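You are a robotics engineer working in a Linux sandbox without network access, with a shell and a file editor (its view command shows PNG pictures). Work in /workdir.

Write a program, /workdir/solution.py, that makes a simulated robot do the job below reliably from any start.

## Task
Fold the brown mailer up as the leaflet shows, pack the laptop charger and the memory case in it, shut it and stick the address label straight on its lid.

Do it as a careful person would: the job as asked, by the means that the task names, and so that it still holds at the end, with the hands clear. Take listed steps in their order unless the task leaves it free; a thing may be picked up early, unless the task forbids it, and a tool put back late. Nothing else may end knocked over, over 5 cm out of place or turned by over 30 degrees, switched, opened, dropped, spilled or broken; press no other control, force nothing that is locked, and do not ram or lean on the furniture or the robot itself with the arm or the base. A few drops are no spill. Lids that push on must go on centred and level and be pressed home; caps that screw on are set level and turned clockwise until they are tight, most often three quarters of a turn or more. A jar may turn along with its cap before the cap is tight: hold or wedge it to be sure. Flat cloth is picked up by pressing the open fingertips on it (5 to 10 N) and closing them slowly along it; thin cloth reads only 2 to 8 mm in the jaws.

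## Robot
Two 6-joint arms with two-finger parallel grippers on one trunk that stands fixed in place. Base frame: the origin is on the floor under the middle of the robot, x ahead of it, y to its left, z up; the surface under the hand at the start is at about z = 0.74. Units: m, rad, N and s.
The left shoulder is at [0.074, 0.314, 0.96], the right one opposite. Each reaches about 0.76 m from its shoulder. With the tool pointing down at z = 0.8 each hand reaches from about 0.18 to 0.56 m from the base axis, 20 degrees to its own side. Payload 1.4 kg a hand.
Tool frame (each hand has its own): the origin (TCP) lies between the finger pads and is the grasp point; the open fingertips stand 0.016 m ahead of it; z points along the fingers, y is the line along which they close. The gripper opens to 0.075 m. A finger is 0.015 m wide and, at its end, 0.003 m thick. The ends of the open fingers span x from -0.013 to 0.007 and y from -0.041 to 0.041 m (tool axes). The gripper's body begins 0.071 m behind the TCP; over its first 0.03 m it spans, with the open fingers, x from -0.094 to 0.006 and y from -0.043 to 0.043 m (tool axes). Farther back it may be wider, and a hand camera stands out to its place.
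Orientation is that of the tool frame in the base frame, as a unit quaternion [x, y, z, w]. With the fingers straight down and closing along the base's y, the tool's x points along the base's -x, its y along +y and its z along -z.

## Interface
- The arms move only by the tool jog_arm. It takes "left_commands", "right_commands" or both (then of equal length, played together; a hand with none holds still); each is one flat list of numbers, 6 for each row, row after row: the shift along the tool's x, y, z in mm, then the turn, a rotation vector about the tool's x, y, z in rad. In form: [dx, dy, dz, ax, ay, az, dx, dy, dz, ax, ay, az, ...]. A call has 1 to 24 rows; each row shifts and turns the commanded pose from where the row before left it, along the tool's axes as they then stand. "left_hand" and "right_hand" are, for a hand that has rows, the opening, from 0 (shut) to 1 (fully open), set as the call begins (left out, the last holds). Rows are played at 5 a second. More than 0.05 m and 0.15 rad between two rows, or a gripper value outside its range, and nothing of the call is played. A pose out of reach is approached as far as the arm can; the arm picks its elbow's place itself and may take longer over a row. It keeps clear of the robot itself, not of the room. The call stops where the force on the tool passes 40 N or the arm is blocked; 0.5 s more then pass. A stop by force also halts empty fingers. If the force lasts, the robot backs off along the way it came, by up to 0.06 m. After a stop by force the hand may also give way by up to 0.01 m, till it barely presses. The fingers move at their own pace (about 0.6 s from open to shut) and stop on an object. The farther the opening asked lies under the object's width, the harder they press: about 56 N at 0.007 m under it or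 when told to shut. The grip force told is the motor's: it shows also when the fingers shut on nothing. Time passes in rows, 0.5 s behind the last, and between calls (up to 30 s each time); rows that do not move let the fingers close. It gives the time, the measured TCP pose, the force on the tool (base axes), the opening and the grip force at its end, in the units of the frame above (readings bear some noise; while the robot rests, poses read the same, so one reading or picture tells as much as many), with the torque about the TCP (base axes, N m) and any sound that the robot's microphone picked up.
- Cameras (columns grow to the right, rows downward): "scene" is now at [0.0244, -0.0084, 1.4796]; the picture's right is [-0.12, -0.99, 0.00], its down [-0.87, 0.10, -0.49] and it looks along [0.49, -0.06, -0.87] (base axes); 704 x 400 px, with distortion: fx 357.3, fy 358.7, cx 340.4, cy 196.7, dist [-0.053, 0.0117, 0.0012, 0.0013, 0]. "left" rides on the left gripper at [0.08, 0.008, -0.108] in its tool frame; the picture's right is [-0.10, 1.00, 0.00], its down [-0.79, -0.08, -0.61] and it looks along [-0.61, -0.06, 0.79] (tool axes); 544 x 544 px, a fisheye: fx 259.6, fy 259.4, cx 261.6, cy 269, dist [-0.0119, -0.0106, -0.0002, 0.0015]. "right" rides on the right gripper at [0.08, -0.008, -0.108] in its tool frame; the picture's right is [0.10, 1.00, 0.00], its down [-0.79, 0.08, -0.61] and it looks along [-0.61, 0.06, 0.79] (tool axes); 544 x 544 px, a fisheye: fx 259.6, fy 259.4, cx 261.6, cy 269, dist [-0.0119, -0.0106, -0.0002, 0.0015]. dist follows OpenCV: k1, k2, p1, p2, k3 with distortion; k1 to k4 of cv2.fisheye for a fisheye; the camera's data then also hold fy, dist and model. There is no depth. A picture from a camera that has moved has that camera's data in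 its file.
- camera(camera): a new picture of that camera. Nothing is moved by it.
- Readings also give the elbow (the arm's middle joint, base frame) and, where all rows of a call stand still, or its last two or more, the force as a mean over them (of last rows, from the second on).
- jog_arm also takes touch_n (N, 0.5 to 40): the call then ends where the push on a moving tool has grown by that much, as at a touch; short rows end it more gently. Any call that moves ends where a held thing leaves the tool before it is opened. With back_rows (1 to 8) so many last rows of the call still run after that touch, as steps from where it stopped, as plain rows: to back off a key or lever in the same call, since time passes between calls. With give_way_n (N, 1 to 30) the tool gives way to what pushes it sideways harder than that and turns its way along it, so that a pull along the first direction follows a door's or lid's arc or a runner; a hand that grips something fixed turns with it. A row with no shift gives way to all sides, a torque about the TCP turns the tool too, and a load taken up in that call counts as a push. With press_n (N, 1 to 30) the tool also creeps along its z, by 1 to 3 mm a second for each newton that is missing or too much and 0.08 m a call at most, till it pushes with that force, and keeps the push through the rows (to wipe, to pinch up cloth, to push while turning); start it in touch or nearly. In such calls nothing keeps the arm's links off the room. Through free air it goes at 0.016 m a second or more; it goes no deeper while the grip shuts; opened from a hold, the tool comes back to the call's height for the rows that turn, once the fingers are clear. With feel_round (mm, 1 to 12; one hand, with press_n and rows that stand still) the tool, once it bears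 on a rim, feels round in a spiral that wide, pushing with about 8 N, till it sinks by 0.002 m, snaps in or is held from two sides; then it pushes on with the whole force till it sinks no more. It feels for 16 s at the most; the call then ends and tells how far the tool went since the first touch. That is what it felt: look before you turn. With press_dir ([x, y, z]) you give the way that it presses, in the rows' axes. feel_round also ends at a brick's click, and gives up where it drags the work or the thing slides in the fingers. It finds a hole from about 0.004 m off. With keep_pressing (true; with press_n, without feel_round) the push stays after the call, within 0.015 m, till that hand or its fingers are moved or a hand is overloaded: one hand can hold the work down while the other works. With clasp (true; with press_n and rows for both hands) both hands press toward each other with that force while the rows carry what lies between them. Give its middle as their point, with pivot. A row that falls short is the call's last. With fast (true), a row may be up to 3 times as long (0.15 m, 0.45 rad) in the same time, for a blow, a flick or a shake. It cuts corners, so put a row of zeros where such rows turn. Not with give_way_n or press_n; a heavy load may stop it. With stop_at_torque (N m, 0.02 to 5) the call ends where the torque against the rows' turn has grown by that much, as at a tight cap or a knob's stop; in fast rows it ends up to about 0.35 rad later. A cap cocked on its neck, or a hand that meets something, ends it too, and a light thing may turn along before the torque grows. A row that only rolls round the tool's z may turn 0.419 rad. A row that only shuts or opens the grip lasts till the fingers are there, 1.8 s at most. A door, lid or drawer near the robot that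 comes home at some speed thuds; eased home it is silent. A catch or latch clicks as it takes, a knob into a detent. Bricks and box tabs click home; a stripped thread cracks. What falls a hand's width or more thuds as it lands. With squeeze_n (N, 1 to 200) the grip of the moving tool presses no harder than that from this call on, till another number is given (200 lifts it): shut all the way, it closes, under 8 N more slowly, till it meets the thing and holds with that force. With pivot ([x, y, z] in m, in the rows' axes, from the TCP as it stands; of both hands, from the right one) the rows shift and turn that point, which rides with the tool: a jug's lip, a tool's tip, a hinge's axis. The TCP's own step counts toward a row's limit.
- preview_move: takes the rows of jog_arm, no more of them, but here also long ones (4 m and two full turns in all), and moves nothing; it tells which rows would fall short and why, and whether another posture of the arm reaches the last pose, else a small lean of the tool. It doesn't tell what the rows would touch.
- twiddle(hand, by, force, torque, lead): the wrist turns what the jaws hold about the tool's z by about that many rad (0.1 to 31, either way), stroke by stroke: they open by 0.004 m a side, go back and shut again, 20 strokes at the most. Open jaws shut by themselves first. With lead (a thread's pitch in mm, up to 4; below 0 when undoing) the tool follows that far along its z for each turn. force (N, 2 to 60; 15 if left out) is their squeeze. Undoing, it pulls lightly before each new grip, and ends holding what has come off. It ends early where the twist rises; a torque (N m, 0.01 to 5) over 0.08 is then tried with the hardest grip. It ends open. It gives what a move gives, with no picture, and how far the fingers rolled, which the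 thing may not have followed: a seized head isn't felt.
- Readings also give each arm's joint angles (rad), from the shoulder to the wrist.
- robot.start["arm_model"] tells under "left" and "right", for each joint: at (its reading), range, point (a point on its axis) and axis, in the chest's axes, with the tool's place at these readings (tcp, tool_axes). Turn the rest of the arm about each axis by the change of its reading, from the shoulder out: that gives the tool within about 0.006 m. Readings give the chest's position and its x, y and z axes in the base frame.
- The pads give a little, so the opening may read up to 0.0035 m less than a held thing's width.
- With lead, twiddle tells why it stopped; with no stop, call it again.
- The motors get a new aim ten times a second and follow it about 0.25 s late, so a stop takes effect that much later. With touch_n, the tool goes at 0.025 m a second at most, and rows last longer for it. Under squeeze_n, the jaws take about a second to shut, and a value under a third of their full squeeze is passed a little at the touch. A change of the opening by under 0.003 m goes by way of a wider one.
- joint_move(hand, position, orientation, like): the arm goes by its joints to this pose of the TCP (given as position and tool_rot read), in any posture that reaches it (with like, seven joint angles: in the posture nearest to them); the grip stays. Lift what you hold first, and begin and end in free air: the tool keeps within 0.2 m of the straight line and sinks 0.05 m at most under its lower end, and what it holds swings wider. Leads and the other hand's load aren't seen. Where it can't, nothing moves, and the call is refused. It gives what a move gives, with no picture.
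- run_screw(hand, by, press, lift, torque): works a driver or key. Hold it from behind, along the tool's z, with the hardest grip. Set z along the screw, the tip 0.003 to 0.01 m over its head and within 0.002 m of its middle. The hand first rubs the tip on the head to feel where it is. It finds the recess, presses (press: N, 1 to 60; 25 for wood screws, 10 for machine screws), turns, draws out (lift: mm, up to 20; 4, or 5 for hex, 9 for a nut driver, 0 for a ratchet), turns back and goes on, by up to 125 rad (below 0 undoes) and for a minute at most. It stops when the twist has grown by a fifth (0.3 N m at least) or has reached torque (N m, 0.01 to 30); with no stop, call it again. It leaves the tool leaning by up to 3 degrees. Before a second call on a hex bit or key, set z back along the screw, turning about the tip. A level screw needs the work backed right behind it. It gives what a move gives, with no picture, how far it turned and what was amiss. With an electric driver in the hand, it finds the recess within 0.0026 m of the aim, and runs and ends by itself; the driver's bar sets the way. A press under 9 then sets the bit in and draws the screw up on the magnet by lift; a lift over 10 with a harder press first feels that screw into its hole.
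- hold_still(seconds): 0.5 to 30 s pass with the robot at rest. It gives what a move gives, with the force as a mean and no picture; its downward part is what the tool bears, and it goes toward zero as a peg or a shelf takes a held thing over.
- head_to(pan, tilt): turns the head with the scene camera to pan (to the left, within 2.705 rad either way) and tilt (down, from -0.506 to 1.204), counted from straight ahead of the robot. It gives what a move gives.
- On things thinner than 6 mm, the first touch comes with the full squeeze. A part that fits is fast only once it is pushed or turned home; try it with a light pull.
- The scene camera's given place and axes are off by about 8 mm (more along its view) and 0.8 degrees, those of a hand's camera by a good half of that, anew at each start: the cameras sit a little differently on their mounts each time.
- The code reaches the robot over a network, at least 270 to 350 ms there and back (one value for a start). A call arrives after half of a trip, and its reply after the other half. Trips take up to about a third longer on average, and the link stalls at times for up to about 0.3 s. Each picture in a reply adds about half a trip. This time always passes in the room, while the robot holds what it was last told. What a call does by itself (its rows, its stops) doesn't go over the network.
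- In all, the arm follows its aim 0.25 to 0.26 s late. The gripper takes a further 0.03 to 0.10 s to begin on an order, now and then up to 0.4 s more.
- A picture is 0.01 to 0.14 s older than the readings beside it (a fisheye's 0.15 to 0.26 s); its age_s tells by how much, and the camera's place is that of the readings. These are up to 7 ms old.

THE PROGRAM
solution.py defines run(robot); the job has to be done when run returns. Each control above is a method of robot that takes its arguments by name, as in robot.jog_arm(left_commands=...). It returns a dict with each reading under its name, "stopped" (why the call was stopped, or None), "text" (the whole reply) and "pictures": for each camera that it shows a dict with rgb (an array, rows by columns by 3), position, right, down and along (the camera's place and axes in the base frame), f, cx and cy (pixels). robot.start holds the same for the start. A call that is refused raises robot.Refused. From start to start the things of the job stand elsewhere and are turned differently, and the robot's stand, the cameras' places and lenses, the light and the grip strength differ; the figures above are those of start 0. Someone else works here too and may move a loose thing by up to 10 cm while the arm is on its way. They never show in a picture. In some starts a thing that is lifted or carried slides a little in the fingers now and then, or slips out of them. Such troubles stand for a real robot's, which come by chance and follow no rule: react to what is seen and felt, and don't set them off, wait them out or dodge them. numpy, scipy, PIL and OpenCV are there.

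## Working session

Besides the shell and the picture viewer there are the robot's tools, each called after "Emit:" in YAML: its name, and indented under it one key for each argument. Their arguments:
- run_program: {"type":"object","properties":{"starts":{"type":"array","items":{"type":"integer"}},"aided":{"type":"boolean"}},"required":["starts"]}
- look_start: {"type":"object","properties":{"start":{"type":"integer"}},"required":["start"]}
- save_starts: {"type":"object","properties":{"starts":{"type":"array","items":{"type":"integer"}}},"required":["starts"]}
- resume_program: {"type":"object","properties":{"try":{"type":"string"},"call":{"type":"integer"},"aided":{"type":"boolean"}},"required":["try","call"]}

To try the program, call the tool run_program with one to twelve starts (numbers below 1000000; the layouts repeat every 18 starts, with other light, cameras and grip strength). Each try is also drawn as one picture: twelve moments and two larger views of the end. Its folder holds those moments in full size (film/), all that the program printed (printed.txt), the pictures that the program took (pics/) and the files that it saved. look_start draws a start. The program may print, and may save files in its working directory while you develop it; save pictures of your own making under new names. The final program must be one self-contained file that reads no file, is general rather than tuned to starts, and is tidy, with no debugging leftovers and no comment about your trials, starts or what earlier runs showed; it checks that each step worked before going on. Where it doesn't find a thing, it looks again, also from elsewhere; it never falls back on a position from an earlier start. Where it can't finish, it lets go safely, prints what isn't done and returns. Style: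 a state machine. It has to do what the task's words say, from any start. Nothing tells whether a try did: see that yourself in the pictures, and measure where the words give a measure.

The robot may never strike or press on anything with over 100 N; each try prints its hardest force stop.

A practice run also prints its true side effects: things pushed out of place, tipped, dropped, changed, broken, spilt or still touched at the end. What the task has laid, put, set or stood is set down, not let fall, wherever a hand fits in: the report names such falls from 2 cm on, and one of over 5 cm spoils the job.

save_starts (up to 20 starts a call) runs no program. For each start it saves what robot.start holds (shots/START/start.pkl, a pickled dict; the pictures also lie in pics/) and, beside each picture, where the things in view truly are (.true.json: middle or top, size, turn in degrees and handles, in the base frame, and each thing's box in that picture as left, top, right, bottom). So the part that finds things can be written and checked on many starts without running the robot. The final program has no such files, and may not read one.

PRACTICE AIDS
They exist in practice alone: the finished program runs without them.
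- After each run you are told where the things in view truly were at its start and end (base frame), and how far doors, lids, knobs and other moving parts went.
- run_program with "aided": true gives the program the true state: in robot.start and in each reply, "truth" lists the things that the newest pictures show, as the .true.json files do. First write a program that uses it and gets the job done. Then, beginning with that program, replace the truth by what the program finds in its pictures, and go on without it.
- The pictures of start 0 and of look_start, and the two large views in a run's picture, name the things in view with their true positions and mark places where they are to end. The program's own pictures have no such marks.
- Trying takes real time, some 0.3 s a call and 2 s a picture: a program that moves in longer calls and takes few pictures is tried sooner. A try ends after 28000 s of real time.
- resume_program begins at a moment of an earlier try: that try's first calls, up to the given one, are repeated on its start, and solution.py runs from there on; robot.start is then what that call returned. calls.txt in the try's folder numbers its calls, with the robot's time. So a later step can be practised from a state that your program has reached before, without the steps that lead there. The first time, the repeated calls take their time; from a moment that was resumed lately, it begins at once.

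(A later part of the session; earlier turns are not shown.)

View /workdir/tmp/a.png

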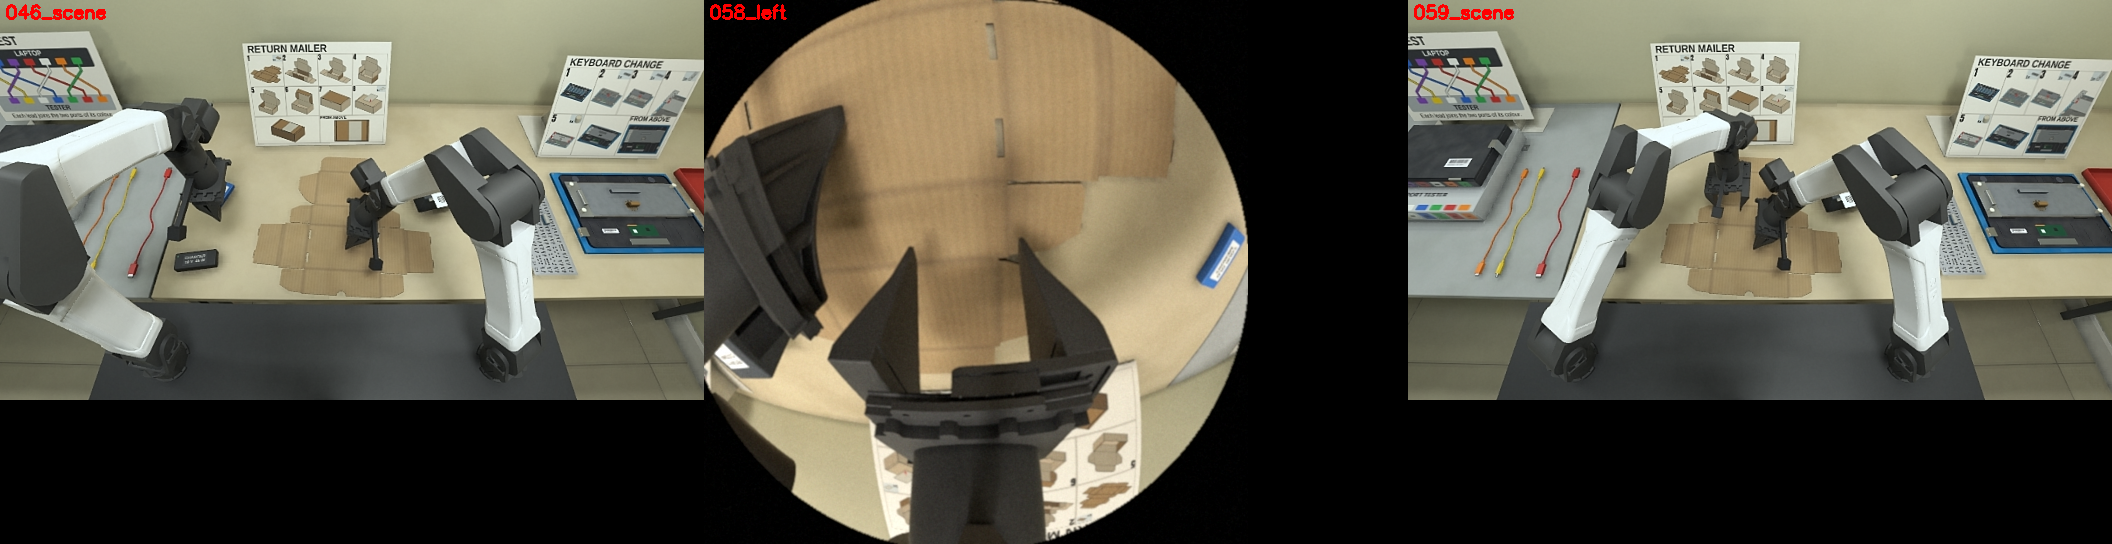

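```bash
cd /workdir; ls; ls runs dev tmp; cat build.sh; cat dev/base.py; cat dev/arm.py
```

```text
__pycache__
build.sh
dev
pics
runs
shots
solution.py
start0
tmp
dev:
arm.py
base.py
blank.py
dbg.py
exp1.py
exp2.py
exp3.py
rig.py

runs:
002_start1
003_start16
004_start16
004_start6
005_start16
006_start16
007_start16
008_start16
009_start16

tmp:
a.png
b.png
fit0.py
fused.png
geo.py
kp.py
m0.png
m1.png
mont.py
obs5.pkl
t1.py
t2.py
t3.py
t4.py
t5.py
t6.py
t7.py
cd /workdir/dev; cat base.py blank.py arm.py rig.py dbg.py "$@" > ../solution.py; python3 -m py_compile ../solution.py
import numpy as np
import cv2
from scipy.optimize import least_squares
from scipy.spatial.transform import Rotation as Rot

HANDS = ("left", "right")
TABLE = 0.74


def unit(v):
    v = np.asarray(v, float)
    return v / np.linalg.norm(v)


def rotvec(v):
    return cv2.Rodrigues(np.asarray(v, float))[0]


def logrot(R):
    return Rot.from_matrix(R).as_rotvec()


def rx(deg):
    return rotvec([np.radians(deg), 0, 0])


def ry(deg):
    return rotvec([0, np.radians(deg), 0])


def rz(deg):
    return rotvec([0, 0, np.radians(deg)])


def frame(p=(0, 0, 0), R=None):
    T = np.eye(4)
    T[:3, 3] = p
    if R is not None:
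        T[:3, :3] = R
    return T


def inv(T):
    return frame(-T[:3, :3].T @ T[:3, 3], T[:3, :3].T)


def apply(T, P):
    return np.asarray(P, float) @ T[:3, :3].T + T[:3, 3]


def twist(x):
    return frame(x[:3], rotvec(x[3:6]))


def hinge(point, axis, angle):
    R = rotvec(np.asarray(axis, float) * angle)
    return frame(point - R @ point, R)


def blend(A, B, s):
    turn = logrot(A[:3, :3].T @ B[:3, :3])
    return frame(A[:3, 3] + s * (B[:3, 3] - A[:3, 3]), A[:3, :3] @ rotvec(turn * s))


DOWN = np.diag([-1.0, 1.0, -1.0])


def tool_pose(reply, hand):
    return frame(reply[hand + "_position"], Rot.from_quat(reply[hand + "_tool_rot"]).as_matrix())


class Picture:
    """A picture with its lens model and the camera's pose as the robot gives it."""

    def __init__(self, data):
        self.rgb = np.asarray(data["rgb"])
        self.fisheye = data.get("model") == "fisheye"
        self.f = np.array([data["f"], data.get("fy", data["f"])], float)
        self.c = np.array([data["cx"], data["cy"]], float)
        self.dist = np.asarray(data.get("dist", np.zeros(5)), float)
        axes = np.array([data["right"], data["down"], data["along"]], float).T
        self.pose = frame(data["position"], Rot.from_matrix(axes).as_matrix())

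    def pixels(self, P):
        """Pixels of points given in the camera's frame."""
        x, y, z = P[..., 0], P[..., 1], P[..., 2]
        k = self.dist
        if self.fisheye:
            r = np.hypot(x, y) + 1e-12
            t = np.arctan2(r, z)
            t2 = np.minimum(t * t, 2.0)
            s = t * (1 + t2 * (k[0] + t2 * (k[1] + t2 * (k[2] + t2 * k[3])))) / r
            return np.stack([x * s, y * s], -1) * self.f + self.c
        z = np.maximum(z, 1e-3)
        x, y = x / z, y / z
        r2 = np.minimum(x * x + y * y, 3.0)
        s = 1 + r2 * (k[0] + r2 * (k[1] + r2 * k[4]))
        u = x * s + 2 * k[2] * x * y + k[3] * (r2 + 2 * x * x)
        v = y * s + k[2] * (r2 + 2 * y * y) + 2 * k[3] * x * y
        return np.stack([u, v], -1) * self.f + self.c

    def project(self, P, pose=None):
        return self.pixels(apply(inv(self.pose if pose is None else pose), P))

    def rays(self, uv):
        """Unit rays, in the camera's frame, through the pixels."""
        uv = np.asarray(uv, float).reshape(-1, 1, 2)
        K = np.array([[self.f[0], 0, self.c[0]], [0, self.f[1], self.c[1]], [0, 0, 1]])
        if self.fisheye:
            xy = cv2.fisheye.undistortPoints(uv, K, self.dist[:4])
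        else:
            xy = cv2.undistortPoints(uv, K, self.dist)
        d = np.c_[xy.reshape(-1, 2), np.ones(len(uv))]
        return d / np.linalg.norm(d, axis=1, keepdims=True)

    def on_level(self, uv, z, pose=None):
        pose = self.pose if pose is None else pose
        d = self.rays(uv) @ pose[:3, :3].T
        return pose[:3, 3] + d * ((z - pose[2, 3]) / d[:, 2])[:, None]

    def inside(self, uv, margin=4):
        h, w = self.rgb.shape[:2]
        ok = (uv[..., 0] > margin) & (uv[..., 0] < w - margin) & (uv[..., 1] > margin) & (uv[..., 1] < h - margin)
        if self.fisheye:
            ok &= np.linalg.norm(uv - self.c, axis=-1) < 272 - margin
        return ok

    def top_view(self, plane, xs, ys, pose=None):
        """The picture redrawn on a plane: rows follow ys, columns xs. Also gives where it is valid."""
        X, Y = np.meshgrid(xs, ys)
        uv = self.project(apply(plane, np.stack([X, Y, 0 * X], -1)), pose).astype(np.float32)
        return cv2.remap(self.rgb, uv[..., 0], uv[..., 1], cv2.INTER_LINEAR), self.inside(uv)


class Chain:
    """Kinematics of one arm, from the robot's own arm model."""

    def __init__(self, start, hand):
        model = start["arm_model"][hand]
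        chest = frame(start["chest position"], np.array(start["chest axes"], float).T)
        self.used = [i for i, a in enumerate(model["axis"]) if np.any(a)]
        self.at = np.array(model["at"])[self.used]
        self.range = np.array(model["range"])[self.used]
        self.points = apply(chest, np.array(model["point"])[self.used])
        self.axes = np.array([chest[:3, :3] @ unit(model["axis"][i]) for i in self.used])
        self.tool = chest @ frame(model["tcp"], Rot.from_matrix(np.array(model["tool_axes"]).T).as_matrix())

    def forward(self, q):
        """The tool's pose, and each joint's point and axis."""
        T = np.eye(4)
        points, axes = [], []
        for p, a, d in zip(self.points, self.axes, q - self.at):
            points.append(apply(T, p))
            axes.append(T[:3, :3] @ a)
            T = T @ hinge(p, a, d)
        return T @ self.tool, np.array(points), np.array(axes)

    def inverse(self, goal, q):
        """Joint angles near q for the pose, and how far (m) the pose is missed."""
        q = np.array(q, float)
        for _ in range(60):
            T, points, axes = self.forward(q)
            e = np.r_[goal[:3, 3] - T[:3, 3], 0.2 * logrot(goal[:3, :3] @ T[:3, :3].T)]
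            if e @ e < 1e-10:
                break
            J = np.c_[np.cross(axes, T[:3, 3] - points), 0.2 * axes].T
            dq = np.linalg.solve(J.T @ J + 1e-5 * np.eye(6), J.T @ e)
            q = np.clip(q + dq / max(1, np.abs(dq).max() / 0.3), self.range[:, 0], self.range[:, 1])
        return q, float(np.linalg.norm(e))


# ---------------------------------------------------------------- the arms
TIP = np.array([0.001, 0, 0.016])
STIFFNESS = np.array([80, 80, 80, 30, 11.5, 10.0])


class Arm:
    """One arm: the pose last commanded, and a model of how the true pose differs from the one read."""

    def __init__(self, start, hand):
        self.hand = hand
        self.side = 1 if hand == "left" else -1
        self.chain = Chain(start, hand)
        self.errors = np.zeros(22)      # joint offsets (6), compliances (4), the camera's seat (6), the arm's foot (6)
        self.seat = None
        self.read(start)
        self.command = self.reading
        self.aimed = self.q

    def read(self, reply):
        self.reading = tool_pose(reply, self.hand)
        angles = np.array(reply[self.hand + "_joint angles"])[self.chain.used]
        self.q = self.chain.inverse(self.reading, angles)[0]
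        self.force = np.array(reply[self.hand + "_ft_force"])
        self.width = reply[self.hand + "_gripper_width"]

    def loads(self, q):
        """Torque of the arm's own weight about each joint."""
        T, points, axes = self.chain.forward(q)
        masses = [(1, 1.5, (points[1] + points[2]) / 2), (2, 1.0, (points[2] + points[3]) / 2),
                  (3, 0.5, points[4]), (5, 1.0, apply(T, [-0.044, 0, -0.11]))]
        torque = np.zeros(6)
        for last, mass, at in masses:
            arm = at - points[:last + 1]
            torque[:last + 1] += 9.81 * mass * (axes[:last + 1, 1] * arm[:, 0] - axes[:last + 1, 0] * arm[:, 1])
        return torque

    def bend(self, q, errors=None):
        errors = self.errors if errors is None else errors
        return errors[:6] + np.r_[0, errors[6:10], 0] * self.loads(q)

    def foot(self, errors=None):
        errors = self.errors if errors is None else errors
        return frame(self.chain.points[0]) @ twist(errors[16:]) @ frame(-self.chain.points[0])

    def true_pose(self, q=None, errors=None):
        q = self.q if q is None else q
        return self.foot(errors) @ self.chain.forward(q + self.bend(q, errors))[0]

    def camera_pose(self, q=None, errors=None):
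        errors = self.errors if errors is None else errors
        return self.true_pose(q, errors) @ self.seat @ twist(errors[10:16])

    def solve(self, goal, q):
        """Motor angles that truly put the tool at the goal, and how far it is missed."""
        true, miss = self.chain.inverse(inv(self.foot()) @ goal, q + self.bend(q))
        q = true - self.bend(q)
        q = true - self.bend(q)
        low, high = self.chain.range.T
        return q, miss + 0.2 * max(0, (low + 0.02 - q).max(), (q - high + 0.02).max())

    def pushing(self, pose, force):
        """The pose to aim at so that the soft arm rests at the given one while its tip pushes with that force."""
        q = self.solve(pose, self.aimed)[0]
        T, points, axes = self.chain.forward(q)
        return self.true_pose(q + np.cross(axes, apply(T, TIP) - points) @ force / STIFFNESS)

    @property
    def goal(self):
        """The true pose that the present command stands for."""
        return self.true_pose(self.aimed)


ERROR_MEAN = np.r_[[0] * 6, 0.0008, 0, 0.007, 0.003, [0] * 12]
ERROR_SPREAD = np.r_[[0.012] * 3, [0.05] * 3, 0.001, 0.001, 0.003, 0.003, [0.003] * 3, [0.006] * 3,
                     [0.008] * 3, [0.015] * 3]


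def calibrate(arms, box, views):
    """Fits both arms' errors and the blank's pose to hand pictures: (arm, angles, camera in box, information)."""
    weights = [np.linalg.cholesky(np.linalg.inv(4 * np.linalg.inv(H) + np.diag([4e-4] * 3 + [2e-3] * 3) ** 2)).T
               for *_, H in views]
    mean = np.r_[0, 0, 0, ERROR_MEAN, ERROR_MEAN]
    spread = np.r_[0.015, 0.015, 0.03, ERROR_SPREAD, ERROR_SPREAD]

    def unpack(x):
        return box @ twist([x[0], x[1], 0, 0, 0, x[2]]), dict(zip(HANDS, (x[3:25], x[25:])))

    def residual(x):
        moved, errors = unpack(x)
        gaps = [inv(moved @ seen) @ arm.camera_pose(q, errors[arm.hand]) for arm, q, seen, _ in views]
        return np.concatenate([w @ np.r_[g[:3, 3], logrot(g[:3, :3])] for w, g in zip(weights, gaps)]
                              + [(x - mean) / spread])

    x = least_squares(residual, mean, x_scale=spread, max_nfev=8).x
    x = least_squares(residual, x, x_scale=spread, loss="soft_l1", f_scale=2.0, max_nfev=6).x
    fitted, errors = unpack(x)
    for h in HANDS:
        arms[h].errors = errors[h]
    return fitted, np.abs(residual(x)[:6 * len(views)]).reshape(-1, 6).max(1)
```

```bash
cd /workdir; cat dev/blank.py; cat dev/rig.py; cat dev/dbg.py; cat dev/exp3.py
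```

```text
# ---------------------------------------------------------------- the mailer
# Box frame: origin on the table under the middle of the base, x to the right, y to the lid.
CARD = 0.0028
RIM = [(0, 302), (66, 302), (78, 297), (83, 285), (83, 245), (87.3, 244), (87.3, 237), (142, 221), (142, 178),
       (132, 162), (120, 146), (108, 134), (97, 128), (90, 126), (95, 123), (128, 121), (153, 107), (153, 66),
       (161, 63), (161, 59), (230, 56.6), (230, -56.6), (161, -59), (161, -63), (153, -66), (153, -107),
       (128, -121), (95, -124.5), (11, -124.5), (8, -116), (0, -113.5)]
OUTLINE = np.array(RIM + [(-x, y) for x, y in RIM[-2:0:-1]]) / 1000
CREASES = [((-90, 61.5), (90, 61.5)), ((-90, -61.5), (90, -61.5)), ((-85, 124.3), (85, 124.3)),
           ((-80, 244), (80, 244))]
SLOTS = []
for _s in (-1, 1):
    CREASES += [((_s * 95, 68), (_s * 95, 120)), ((_s * 95, -68), (_s * 95, -120)),
                ((_s * 87.3, 132), (_s * 87.3, 232)), ((_s * 164.7, -55), (_s * 164.7, 55))]
    SLOTS += [((_s * 91.7, 22), (_s * 91.7, 43)), ((_s * 91.7, -43), (_s * 91.7, -22))]
EDGE, CREASE, SLOT = range(3)


def dots(a, b, step):
    """Points along a line in the plane, and the line's left-hand normal."""
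    a, b = np.asarray(a, float), np.asarray(b, float)
    n = int(np.linalg.norm(b - a) / step)
    t = (np.arange(n)[:, None] + 0.5) / max(n, 1)
    d = unit(b - a)
    return a + t * (b - a), np.tile([-d[1], d[0]], (n, 1))


def blank_marks():
    """Points, normals and kinds of all that marks the flat blank."""
    lines = [(a, b, EDGE) for a, b in zip(OUTLINE, np.roll(OUTLINE, -1, 0))]
    lines += [(np.array(a) / 1000, np.array(b) / 1000, kind)
              for group, kind in ((CREASES, CREASE), (SLOTS, SLOT)) for a, b in group]
    P, N, K = [], [], []
    for a, b, kind in lines:
        p, n = dots(a, b, 0.006)
        P += list(p)
        N += list(n)
        K += [kind] * len(p)
    return np.c_[P, np.full(len(P), CARD)], np.c_[N, np.zeros(len(N))], np.array(K)


def sample(image, uv):
    uv = uv.astype(np.float32)
    return cv2.remap(image, uv[..., 0], uv[..., 1], cv2.INTER_LINEAR)


def channels(rgb):
    """Brownness and brightness (both logarithmic), and where the picture is too dark to be card or table."""
    smooth = cv2.GaussianBlur(rgb.astype(np.float32), (0, 0), 0.8) + 4
    logs = np.log(smooth)
    dark = (smooth[..., 0] < 0.45 * np.percentile(smooth[..., 0], 85)).astype(np.uint8)
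    dark = cv2.dilate(cv2.morphologyEx(dark, cv2.MORPH_OPEN, np.ones((5, 5))), np.ones((7, 7)))
    return logs[..., 0] - 0.5 * (logs[..., 1] + logs[..., 2]), logs.mean(2), dark.astype(np.float32)


def peak(score):
    """Place (between samples) and height of each row's maximum; nothing where it lies at the row's end."""
    j = score.argmax(1)
    inner = (j > 0) & (j < score.shape[1] - 1)
    j = np.clip(j, 1, score.shape[1] - 2)
    a, b, c = (score[np.arange(len(j)), j + k] for k in (-1, 0, 1))
    return j + np.clip(0.5 * (a - c) / np.minimum(a - 2 * b + c, -1e-9), -1, 1), b * inner


def robust_fit(residual, n, prior, floor, rounds=6):
    """Gauss-Newton with Cauchy weights. Gives the parameters, their information matrix and the residuals."""
    x = np.zeros(n)
    for _ in range(rounds):
        r = residual(x)
        J = np.array([(residual(x + 1e-5 * e) - r) / 1e-5 for e in np.eye(n)]).T
        sigma = max(floor, 1.3 * np.median(np.abs(r)))
        w = 1 / (sigma ** 2 + r ** 2)
        H = J.T @ (J * w[:, None])
        x = x - np.linalg.solve(H + np.diag(prior), J.T @ (w * r) + prior * x)
    return x, H, residual(x)


def fit_blank(picture, camera, reaches=(0.03, 0.025, 0.018, 0.012, 0.008, 0.005, 0.004, 0.003)):
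    """Refines the camera's pose in the box frame on the flat blank. Gives it, its information and the share seen."""
    P0, N, K = blank_marks()
    brown, bright, dark = channels(picture.rgb)
    for reach in reaches:
        P = P0.copy()
        P[(K == EDGE) & (((camera[:3, 3] - P) * N).sum(1) > 0), 2] = 0.0005
        s = np.arange(-reach - 0.003, reach + 0.0031, 0.0005)
        uv = picture.project(P[:, None] + s[:, None] * N[:, None], camera)
        clear = picture.inside(uv, 6) & (sample(dark, uv) < 0.01)
        c, b = sample(brown, uv), sample(bright, uv)
        scores = [c[:, 3:-9] - c[:, 9:-3], (b[:, :-12] + b[:, 12:]) / 2 - b[:, 6:-6],
                  (c[:, :-12] + c[:, 12:]) / 2 - c[:, 6:-6]]
        score = np.choose(K[:, None], scores) * (clear[:, :-12] & clear[:, 12:])
        at, height = peak(cv2.GaussianBlur(score, (5, 1), 1))
        shown = clear[:, len(s) // 2]
        use = (height > 0.02) & shown & ((K == EDGE) | (reach < 0.01))
        if use.sum() < 30:
            return camera, np.zeros((6, 6)), 0.0
        A, n = P[use], N[use]
        seen = picture.project(A + (s[6] + 0.0005 * at[use, None]) * n, camera)
        t = picture.project(A + 1e-3 * np.cross(n, [0, 0, 1]), camera) - picture.project(A, camera)
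        across = np.c_[-t[:, 1], t[:, 0]] / np.linalg.norm(t, axis=1)[:, None]
        x, H, r = robust_fit(lambda x: ((picture.project(A, camera @ twist(x)) - seen) * across).sum(1),
                             6, np.array([3e4] * 3 + [3e2] * 3), 0.5, 4)
        camera = camera @ twist(x)
    return camera, H, float((np.abs(r) < 1.0).sum() / max(shown.sum(), 150))


def find_blank(picture):
    """The blank's pose on the table, from a picture that shows it whole, and how well it matched."""
    step = 0.004
    xs, ys = np.arange(0.0, 0.8, step), np.arange(-0.5, 0.5, step)
    view, valid = picture.top_view(frame([0, 0, TABLE]), xs, ys)
    brown, _, dark = channels(view)
    valid = valid & (dark == 0)
    brown = cv2.GaussianBlur(brown, (0, 0), 1.0)
    grad = [np.clip(cv2.Sobel(brown, cv2.CV_32F, *d) * valid, -0.25, 0.25).astype(np.float32)
            for d in ((1, 0), (0, 1))]
    best = (-np.inf, None)
    for yaw in range(-180, 180, 3):
        shape = np.zeros((181, 181), np.uint8)
        cv2.fillPoly(shape, [np.round((OUTLINE @ rz(yaw)[:2, :2].T / step + 90) * 16).astype(np.int32)], 255, shift=4)
        shape = cv2.GaussianBlur(shape.astype(np.float32) / 255, (0, 0), 1.0)
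        score = sum(cv2.filter2D(g, -1, cv2.Sobel(shape, cv2.CV_32F, *d), borderType=cv2.BORDER_CONSTANT)
                    for g, d in zip(grad, ((1, 0), (0, 1))))
        row, col = np.unravel_index(score.argmax(), score.shape)
        if score[row, col] > best[0]:
            best = (score[row, col], frame([xs[col], ys[row], TABLE], rz(yaw)))
    return best[1], best[0]


class Rig:
    """The robot, moved by true poses of its tools."""

    def __init__(self, robot):
        self.robot = robot
        self.arms = {h: Arm(robot.start, h) for h in HANDS}
        for h, arm in self.arms.items():
            arm.seat = inv(arm.reading) @ Picture(robot.start["pictures"][h]).pose
        self.reply = robot.start

    def note(self, reply):
        self.reply = reply
        for arm in self.arms.values():
            arm.read(reply)
        return reply

    def wait(self, seconds=0.5):
        return self.note(self.robot.hold_still(seconds=seconds))

    def picture(self, camera):
        return Picture(self.robot.camera(camera=camera)["pictures"][camera])

    def move(self, paths, speed=0.2, grip=None, rest=0, **options):
        """Leads each hand through its true poses, the hands in step. Gives the reason if it was stopped."""
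        paths = {h: [self.arms[h].goal] + list(p) for h, p in paths.items()}
        legs = max(len(p) for p in paths.values()) - 1
        paths = {h: p + p[-1:] * (legs + 1 - len(p)) for h, p in paths.items()}
        angles = {h: [self.arms[h].aimed] for h in paths}
        step, turn = min(speed / 5, 0.042), min(0.06 + speed * 0.6, 0.13)
        for k in range(legs):
            gaps = [inv(p[k]) @ p[k + 1] for p in paths.values()]
            n = max(max(np.linalg.norm(g[:3, 3]) / step, np.linalg.norm(logrot(g[:3, :3])) / turn) for g in gaps)
            n = max(1, int(np.ceil(n - 1e-3)))
            for h, p in paths.items():
                for i in range(1, n + 1):
                    q, miss = self.arms[h].solve(blend(p[k], p[k + 1], i / n), angles[h][-1])
                    if miss > 0.003:
                        raise Trouble(f"the {h} hand cannot reach {np.round(p[k + 1][:3, 3], 3)}")
                    angles[h].append(q)
        for q in angles.values():
            q += q[-1:] * rest
        total = len(next(iter(angles.values()))) - 1
        size = int(np.ceil(total / np.ceil(total / 24)))
        for first in range(0, total, size):
            stopped = self.play({h: q[first + 1:first + size + 1] for h, q in angles.items()}, grip or {}, options)
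            if stopped:
                return stopped
        return None

    def play(self, angles, grip, options):
        """One call of jog_arm, which also keeps track of where the commands now lie."""
        call, poses = dict(options), {}
        for h, qs in angles.items():
            arm = self.arms[h]
            poses[h] = [arm.command] + [arm.chain.forward(q)[0] for q in qs]
            steps = [inv(a) @ b for a, b in zip(poses[h], poses[h][1:])]
            call[h + "_commands"] = [float(v) for d in steps for v in np.r_[d[:3, 3] * 1000, logrot(d[:3, :3])]]
            if h in grip:
                call[h + "_hand"] = float(np.clip(grip[h] / 0.075, 0, 1))
        reply = self.note(self.robot.jog_arm(**call))
        stopped = reply["stopped"]
        for h, qs in angles.items():
            arm = self.arms[h]
            short = f"{h} hand out of reach" in reply["text"]
            if stopped or short or "press_n" in options:
                arm.command, arm.aimed = arm.reading, arm.q
                stopped = stopped or ("out of reach" if short else None)
            else:
                arm.command, arm.aimed = poses[h][-1], qs[-1]
        return stopped


class Trouble(Exception):
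    """A step did not work."""


import pickle, time, os, sys, traceback
np.set_printoptions(precision=1, suppress=True, linewidth=200)
LOG = []; DEFL = []
class Counted:
    def __init__(s, robot, n=0): s._r = robot; s.n = n; s.start = robot.start; s.Refused = robot.Refused; s.truth = robot.start.get('truth')
    def __getattr__(s, k):
        f = getattr(s._r, k)
        def g(**a):
            s.n += 1
            r = f(**a)
            s.truth = r.get('truth', s.truth)
            return r
        return g
OUT = []
def say(*a):
    OUT.append(' '.join(str(x) for x in a)); open('out.txt','a').write(OUT[-1]+'\n')
def extras(r):
    return [l[:200] for l in r['text'].split('\n') if not l.startswith(('left_','right_','chest','head','t:')) and 'joints allow' not in l]
SHORT = {'front wall':'F','back wall':'B','lid':'L','tuck flap':'T'}
for _a in ('left','right'):
    for _n,_k in (('front ear','fe'),('back ear','be'),('outer wall','o'),('wall top','t'),('inner wall','i'),('lid wing','w')): SHORT[_a+' '+_n] = _a[0]+_k
def angles(rig, thr=1.5):
    T = rig.robot.truth or []
    s = ' '.join(sorted(f"{SHORT[t['name'][13:]]}={t['now']:.0f}" for t in T if t['name'][13:] in SHORT and 'now' in t and abs(t['now'])>thr))
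    for t in T:
        if t['name']=='brown mailer': s += f" |{t['centre'][0]*1000:.0f},{t['centre'][1]*1000:.0f},{t['centre'][2]*1000:.0f},{t['yaw']:.0f},{t['tilt']}"
    return s
def show(rig, h, tag=''):
    a = rig.arms[h]; B = inv(getattr(rig,'box',np.eye(4)))
    tip = apply(B@a.true_pose(), [0.001,0,0.016])*1000; aim = apply(B@a.goal, [0.001,0,0.016])*1000
    DEFL.append((h, a.q, a.aimed, a.force, rig.reply[h+'_wrist_torque']))
    say(f"#{rig.robot.n} {tag} {h[0]} tip", tip, 'aim', aim, 'F', B[:3,:3]@a.force, 'w', round(a.width*1000,1), angles(rig), *extras(rig.reply))
def shot(rig, c, tag=''):
    p = rig.robot.camera(camera=c)
    LOG.append(dict(cam=c, tag=tag, n=rig.robot.n, pic=p['pictures'][c], truth=p.get('truth'), q={h:a.q for h,a in rig.arms.items()}, w={h:a.width for h,a in rig.arms.items()}, box=getattr(rig,'box',None)))
    return Picture(p['pictures'][c])
def state(rig):
    d = {k:v for k,v in rig.__dict__.items() if k not in ('robot','arms')}
    d['reply'] = {k:v for k,v in rig.reply.items() if k!='pictures'}
    return dict(rig=d, arms={h:{k:v for k,v in a.__dict__.items() if k!='chain'} for h,a in rig.arms.items()}, chains={h:a.chain.__dict__ for h,a in rig.arms.items()}, n=rig.robot.n)
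def mark(rig, name):
    pickle.dump(state(rig), open(f'cp_{name}.pkl','wb')); say('MARK', name, rig.robot.n, 't', rig.reply['t'])
def restore(robot, path, cls=None):
    d = pickle.load(open(path,'rb'))
    rig = (cls or Rig).__new__(cls or Rig); rig.__dict__.update(d['rig']); rig.robot = Counted(robot, d['n']); rig.arms = {}
    for h in HANDS:
        a = Arm.__new__(Arm); a.__dict__.update(d['arms'][h]); a.chain = Chain.__new__(Chain); a.chain.__dict__.update(d['chains'][h]); rig.arms[h] = a
    return rig
def run(robot):
    rig = restore(robot, RESUME) if RESUME else Rig(Counted(robot))
    try: go(rig)
    except Exception: say(traceback.format_exc()[-900:])
    finally: pickle.dump(dict(log=LOG, defl=DEFL, state=state(rig)), open('log.pkl','wb'))
def mm(*v): return np.array(v, float)/1000
def hand(rig, p, R, y=0.0):
    """fingertip at p (mm, box frame); R: tool axes in the box frame"""
    return rig.box @ frame(np.array(p, float)/1000 - R @ (TIP + [0, y/1000, 0]), R)
def facing(cam_deg):
    """tool down, the camera towards that bearing in the box frame"""
    return rz(cam_deg + 180) @ DOWN
def lean(bearing, deg):
    """the wrist leans towards that bearing"""
    return rz(bearing) @ ry(deg) @ rz(-bearing)
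def startup(rig):
    robot = rig.robot
    park = {h: frame([0.3, a.side*0.40, 0.98], DOWN) for h, a in rig.arms.items()}
    rig.move({h: [park[h]] for h in HANDS})
    rig.note(robot.head_to(pan=0, tilt=1.0))
    p = shot(rig, 'scene')
    box, _ = find_blank(p)
    views = []
    for h, a in rig.arms.items():
        s = a.side; c = box[:3,3]
        for p, yaw, pitch, roll in [((0.03,0.05,0.87),0,0,0), ((0.0,0.0,0.81),45,0,0), ((0.04,-0.03,0.81),0,-20,0), ((0.06,0.02,0.82),-90,-20,0), ((0.08,0.0,0.82),-120,0,0), ((0.0,0.12,0.81),-30,20,0), ((0.0,0.12,0.81),-30,0,-25)]:
            T = frame([c[0]+p[0], c[1]+s*p[1], p[2]], rz(s*yaw) @ ry(pitch) @ rx(-s*roll) @ DOWN)
            try: rig.move({h: [T]}, rest=1)
            except Trouble as e: say(e); continue
            pic = shot(rig, h, 'cal')
            T, H, q = fit_blank(pic, inv(box) @ pic.pose)
            if q > 0.45: views.append((a, a.q, T, H))
        rig.move({h: [frame([0.33, s*0.25, 0.92], DOWN)]}, grip={h: 0})
    rig.box, r = calibrate(rig.arms, box, views)
    say('cal', rig.box[:3,3]*1000, r)
    mark(rig, 'cal')
def push(rig, h, p, R, F=(0,0,0), y=0.0):
    return rig.arms[h].pushing(hand(rig, p, R, y), rig.box[:3,:3] @ np.array(F, float))
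RESUME = '/workdir/runs/007_start16/cp_hold.pkl'
def go(rig):
    L, R = 'left', 'right'
    w = 60; y = w/2 + 1.5
    def arc(deg, r, c, yy, ln=None, F=(0,0,0)):
        a = np.radians(deg); d = np.array([-np.cos(a),0,np.sin(a)]); n = np.array([np.sin(a),0,np.cos(a)])
        ln = np.clip(90-deg, -35, 42) if ln is None else ln
        p = np.array([c,yy,1.4]) + r*d - 3*n; p[2] = max(p[2], 1)
        return push(rig, L, p, lean(180, ln) @ facing(-90), F, y)
    def under(x, yy):
        RL = lean(180, 42) @ facing(-90)
        rig.move({L: [hand(rig, (x-10,yy,25), RL, y), hand(rig, (x-8,yy,6), RL, y)]}, grip={L: w/1000})
        rig.move({L: [push(rig, L, (x-6,yy,1), RL, (0,0,-3), y), push(rig, L, (x-1,yy,1), RL, (7,0,-3), y)]}, speed=0.05); show(rig, L, 'edge')
        rig.move({L: [push(rig, L, (x+4,yy,3), RL, (5,0,0), y), push(rig, L, (x+12,yy,6), RL, (3,0,0), y)]}, speed=0.05); show(rig, L, 'under')
    under(-153, 88)
    cur = 10
    for top in (30, 60, 90, 115):
        rig.move({L: [arc(d, 40, -95, 88) for d in np.linspace(cur, top, 6)]}, speed=0.1, rest=2); show(rig, L, f'ear{top}')
        if top==90: shot(rig, L); shot(rig, 'scene')
        cur = max(top-70, 3)
        rig.move({L: [arc(d, 40, -95, 88) for d in np.linspace(top, cur, 6)]}, speed=0.1); show(rig, L, f'  back')
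    rig.wait(5); show(rig, L, 'later')
    rig.move({L: [arc(45, 90, -95, 88)]})
    shot(rig, 'scene'); show(rig, L, 'off')
    under(-230, 0)
    RL = lean(180, 42) @ facing(-90)
    for x, z in [(-190,15),(-160,20),(-140,30),(-120,40),(-105,42)]:
        rig.move({L: [hand(rig, (x,0,z), RL, y)]}, speed=0.08, grip={L:0.075}); show(rig, L, 'wall')
    shot(rig, 'scene'); shot(rig, L); show(rig, L, 'wall')
    rig.move({L: [hand(rig, (-230,0,30), RL, y)]}, speed=0.1); show(rig, L, 'off')
    rig.wait(10); show(rig, L, 'later')
    shot(rig, 'scene'); show(rig, L, 'off')
```

```bash
cd /workdir; ls start0/pics runs/009_start16 runs/009_start16/film runs/009_start16/pics pics; cat runs/009_start16/out.txt; cat runs/008_start16/out.txt
```

```text
pics:

runs/009_start16:
calls.txt
film
film.png
log.pkl
out.txt
pics
printed.txt
solution.py

runs/009_start16/film:
00_53s.png
01_58s.png
02_58s.png
03_59s.png
04_65s.png
05_72s.png
06_72s.png
07_77s.png
08_78s.png
09_86s.png
10_86s.png
11_86s.png

runs/009_start16/pics:
046_scene.json
046_scene.png
058_left.json
058_left.png
059_scene.json
059_scene.png

start0/pics:
000_left.json
000_left.png
000_right.json
000_right.png
000_scene.json
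000_scene.png
#37 edge l tip [-127.6   84.9   23.3] aim [-111.3   79.    23.4] F [-5.7  5.2  1.4] w 60.5  |334,-23,741,-93,0
#38 under l tip [-126.8   87.2   22.1] aim [-107.2   85.4   32.6] F [-5.4 -4.7  2.4] w 60.5  |334,-23,741,-93,0
#39 ear30 l tip [-110.    85.    34.5] aim [-107.7   88.    39.9] F [ 0.2  0.8 -1.3] w 60.2  |334,-23,741,-93,0
#40   back l tip [-111.8   88.4   24.9] aim [-111.7   88.    22.1] F [-0.7 -1.7  0.8] w 60.2  |334,-23,741,-93,0
#41 ear60 l tip [-90.8  85.7  47.6] aim [-90.3  88.   50.3] F [ 0.2 -0.3 -0.6] w 60.2  |334,-23,741,-93,0
#42   back l tip [-111.8   87.9   25.3] aim [-111.7   88.    22.1] F [ 0.5 -1.3  2.1] w 60.2  |334,-23,741,-93,0
#43 ear90 l tip [-65.7  87.4  43. ] aim [-66.5  88.   41.4] F [-1.2 -1.6  0.1] w 60.2  |334,-23,741,-93,0
#46   back l tip [-110.8   88.5   33.7] aim [-110.2   88.    33.3] F [ 0.3 -0.6  0.8] w 60.2  |334,-23,741,-93,0
#47 ear115 l tip [-42.4 114.9  14.3] aim [-39.3 105.4  10.7] F [4.2 8.4 0.5] w 60.2  |334,-23,741,-93,0 the left wrist leant on something, up to 9 N
Traceback (most recent call last):
  File "solution.py", line 528, in run
    try: go(rig)
         ~~^^^^^
  File "solution.py", line 584, in go
    rig.move({L: [arc(d, 40, -95, 88) for d in np.linspace(top, cur, 6)]}, speed=0.1); show(rig, L, f'  back')
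    ~~~~~~~~^^^^^^^^^^^^^^^^^^^^^^^^^^^^^^^^^^^^^^^^^^^^^^^^^^^^^^^^^^^^^^^^^^^^^^^^^
  File "solution.py", line 439, in move
    raise Trouble(f"the {h} hand cannot reach {np.round(p[k + 1][:3, 3], 3)}")
<run_path>.Trouble: the left hand cannot reach [0.4 0.  0.8]

#37 w0 lean5 l tip [-229.1   -3.8    0.1] aim [-208.2   -4.2   -2.8] F [-5.1 -4.3  5.8] w 0.0  |334,-23,741,-93,0
#38   arc l tip [-229.    -3.3    6.5] aim [-205.3    1.2   12.5] F [-4.6 -0.5 -0.1] w 0.0 lo=2 |334,-23,741,-93,0
#39   arc l tip [-228.    -3.5   15.4] aim [-204.3   -0.2   20.7] F [-5.  -0.7 -1.4] w 0.0 li=3 lo=3 lt=4 |334,-23,741,-93,0
#40   off l tip [-243.8   -2.3   18.4] aim [-245.    0.   20.] F [ 0.2  5.3 -1.5] w 0.0  |334,-23,741,-93,0
#42 w0 lean15 l tip [-229.2   -3.     0.8] aim [-210.9   -6.3   -2. ] F [-4.8  1.7  2.2] w 0.0  |334,-23,741,-93,0
#43   arc l tip [-228.9   -2.4    6. ] aim [-207.    -0.8   13.7] F [-5.6  0.4 -1.9] w 0.0 lo=2 |334,-23,741,-93,0
#44   arc l tip [-228.2   -2.8   14.6] aim [-206.2   -2.1   21.8] F [-4.8  0.4 -0.6] w 0.0 li=3 lo=3 lt=3 |334,-23,741,-93,0
#45   off l tip [-244.4   -1.3   18.9] aim [-245.    0.   20.] F [ 0.3  2.2 -1.3] w 0.0  |334,-23,741,-93,0
#47 w40 lean12 l tip [-207.3   -2.     4.6] aim [-189.2   -5.1    2.7] F [-6.7 -0.3  5.3] w 40.5  |334,-23,741,-93,0
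#48   arc l tip [-207.2   -1.9   10.6] aim [-185.1    0.4   18.7] F [-5.  -0.2 -1.4] w 40.5 lo=2 |334,-23,741,-93,0
#49   arc l tip [-206.2   -2.3   19.6] aim [-184.4   -1.    26.7] F [-5.1  0.5 -0.7] w 40.5 li=3 lo=4 lt=3 |334,-23,741,-93,0
#50   off l tip [-223.6   -0.7   21.7] aim [-224.     0.    24.5] F [-0.4 -0.2 -0.7] w 40.1  |334,-23,741,-93,0
#52 w40 lean25 l tip [-208.9   -3.5   10.2] aim [-194.5   -7.5    7.4] F [-6.9  1.8  4.8] w 40.1  |334,-23,741,-93,0
#53   arc l tip [-208.4   -3.2   14.9] aim [-189.5   -2.2   24.3] F [-5.  -0.  -1.7] w 40.5 lo=2 |334,-23,741,-93,0
#54   arc l tip [-208.1   -3.8   22. ] aim [-188.9   -3.3   32.1] F [-4.6  1.9 -1.5] w 40.5 li=3 lo=4 lt=3 |334,-23,741,-93,0
#55   off l tip [-225.1   -0.7   27.8] aim [-225.5    0.    29.1] F [ 0.8  2.3 -1.6] w 40.1  |334,-23,741,-93,0
#57 w40 lean40 l tip [-210.4   -2.8   15. ] aim [-201.2   -8.9   10.9] F [-5.7 -1.   4.6] w 40.1  |334,-23,741,-93,0
#58   arc l tip [-202.8   -3.6   22.7] aim [-195.8   -4.3   29.2] F [-2.6  1.7 -1.7] w 40.1 li=3 lo=6 lt=3 |334,-23,741,-93,0
#59   arc l tip [-200.5   -3.6   31.9] aim [-195.3   -5.1   36.7] F [-2.2  0.1 -1. ] w 40.1 li=5 lo=8 lt=5 |334,-23,741,-93,0
#60   off l tip [-226.7    0.3   33.6] aim [-228.5    0.    33.8] F [ 0.2 -0.8 -0.6] w 40.1  |334,-23,741,-93,0
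#62 w40 lean30 l tip [-219.6   -4.6   11.1] aim [-197.8  -20.8   -8.2] F [-11.7   2.6  16.8] w 40.1  |334,-23,741,-93,0
#63   arc l tip [-209.1   -4.3   14.3] aim [-183.2   -4.8   28.9] F [-7.4  0.4 -1.3] w 40.5  |334,-23,741,-93,0
#64   arc l tip [-202.5   -4.9   24.2] aim [-183.4   -6.3   35.5] F [-4.3  0.9 -1.9] w 40.5 li=4 lo=6 lt=5 |334,-23,741,-93,0
#65   off l tip [-224.2   -1.3   29.2] aim [-226.4    0.    30.8] F [-0.   0.4 -1.5] w 40.1  |334,-23,741,-93,0
```

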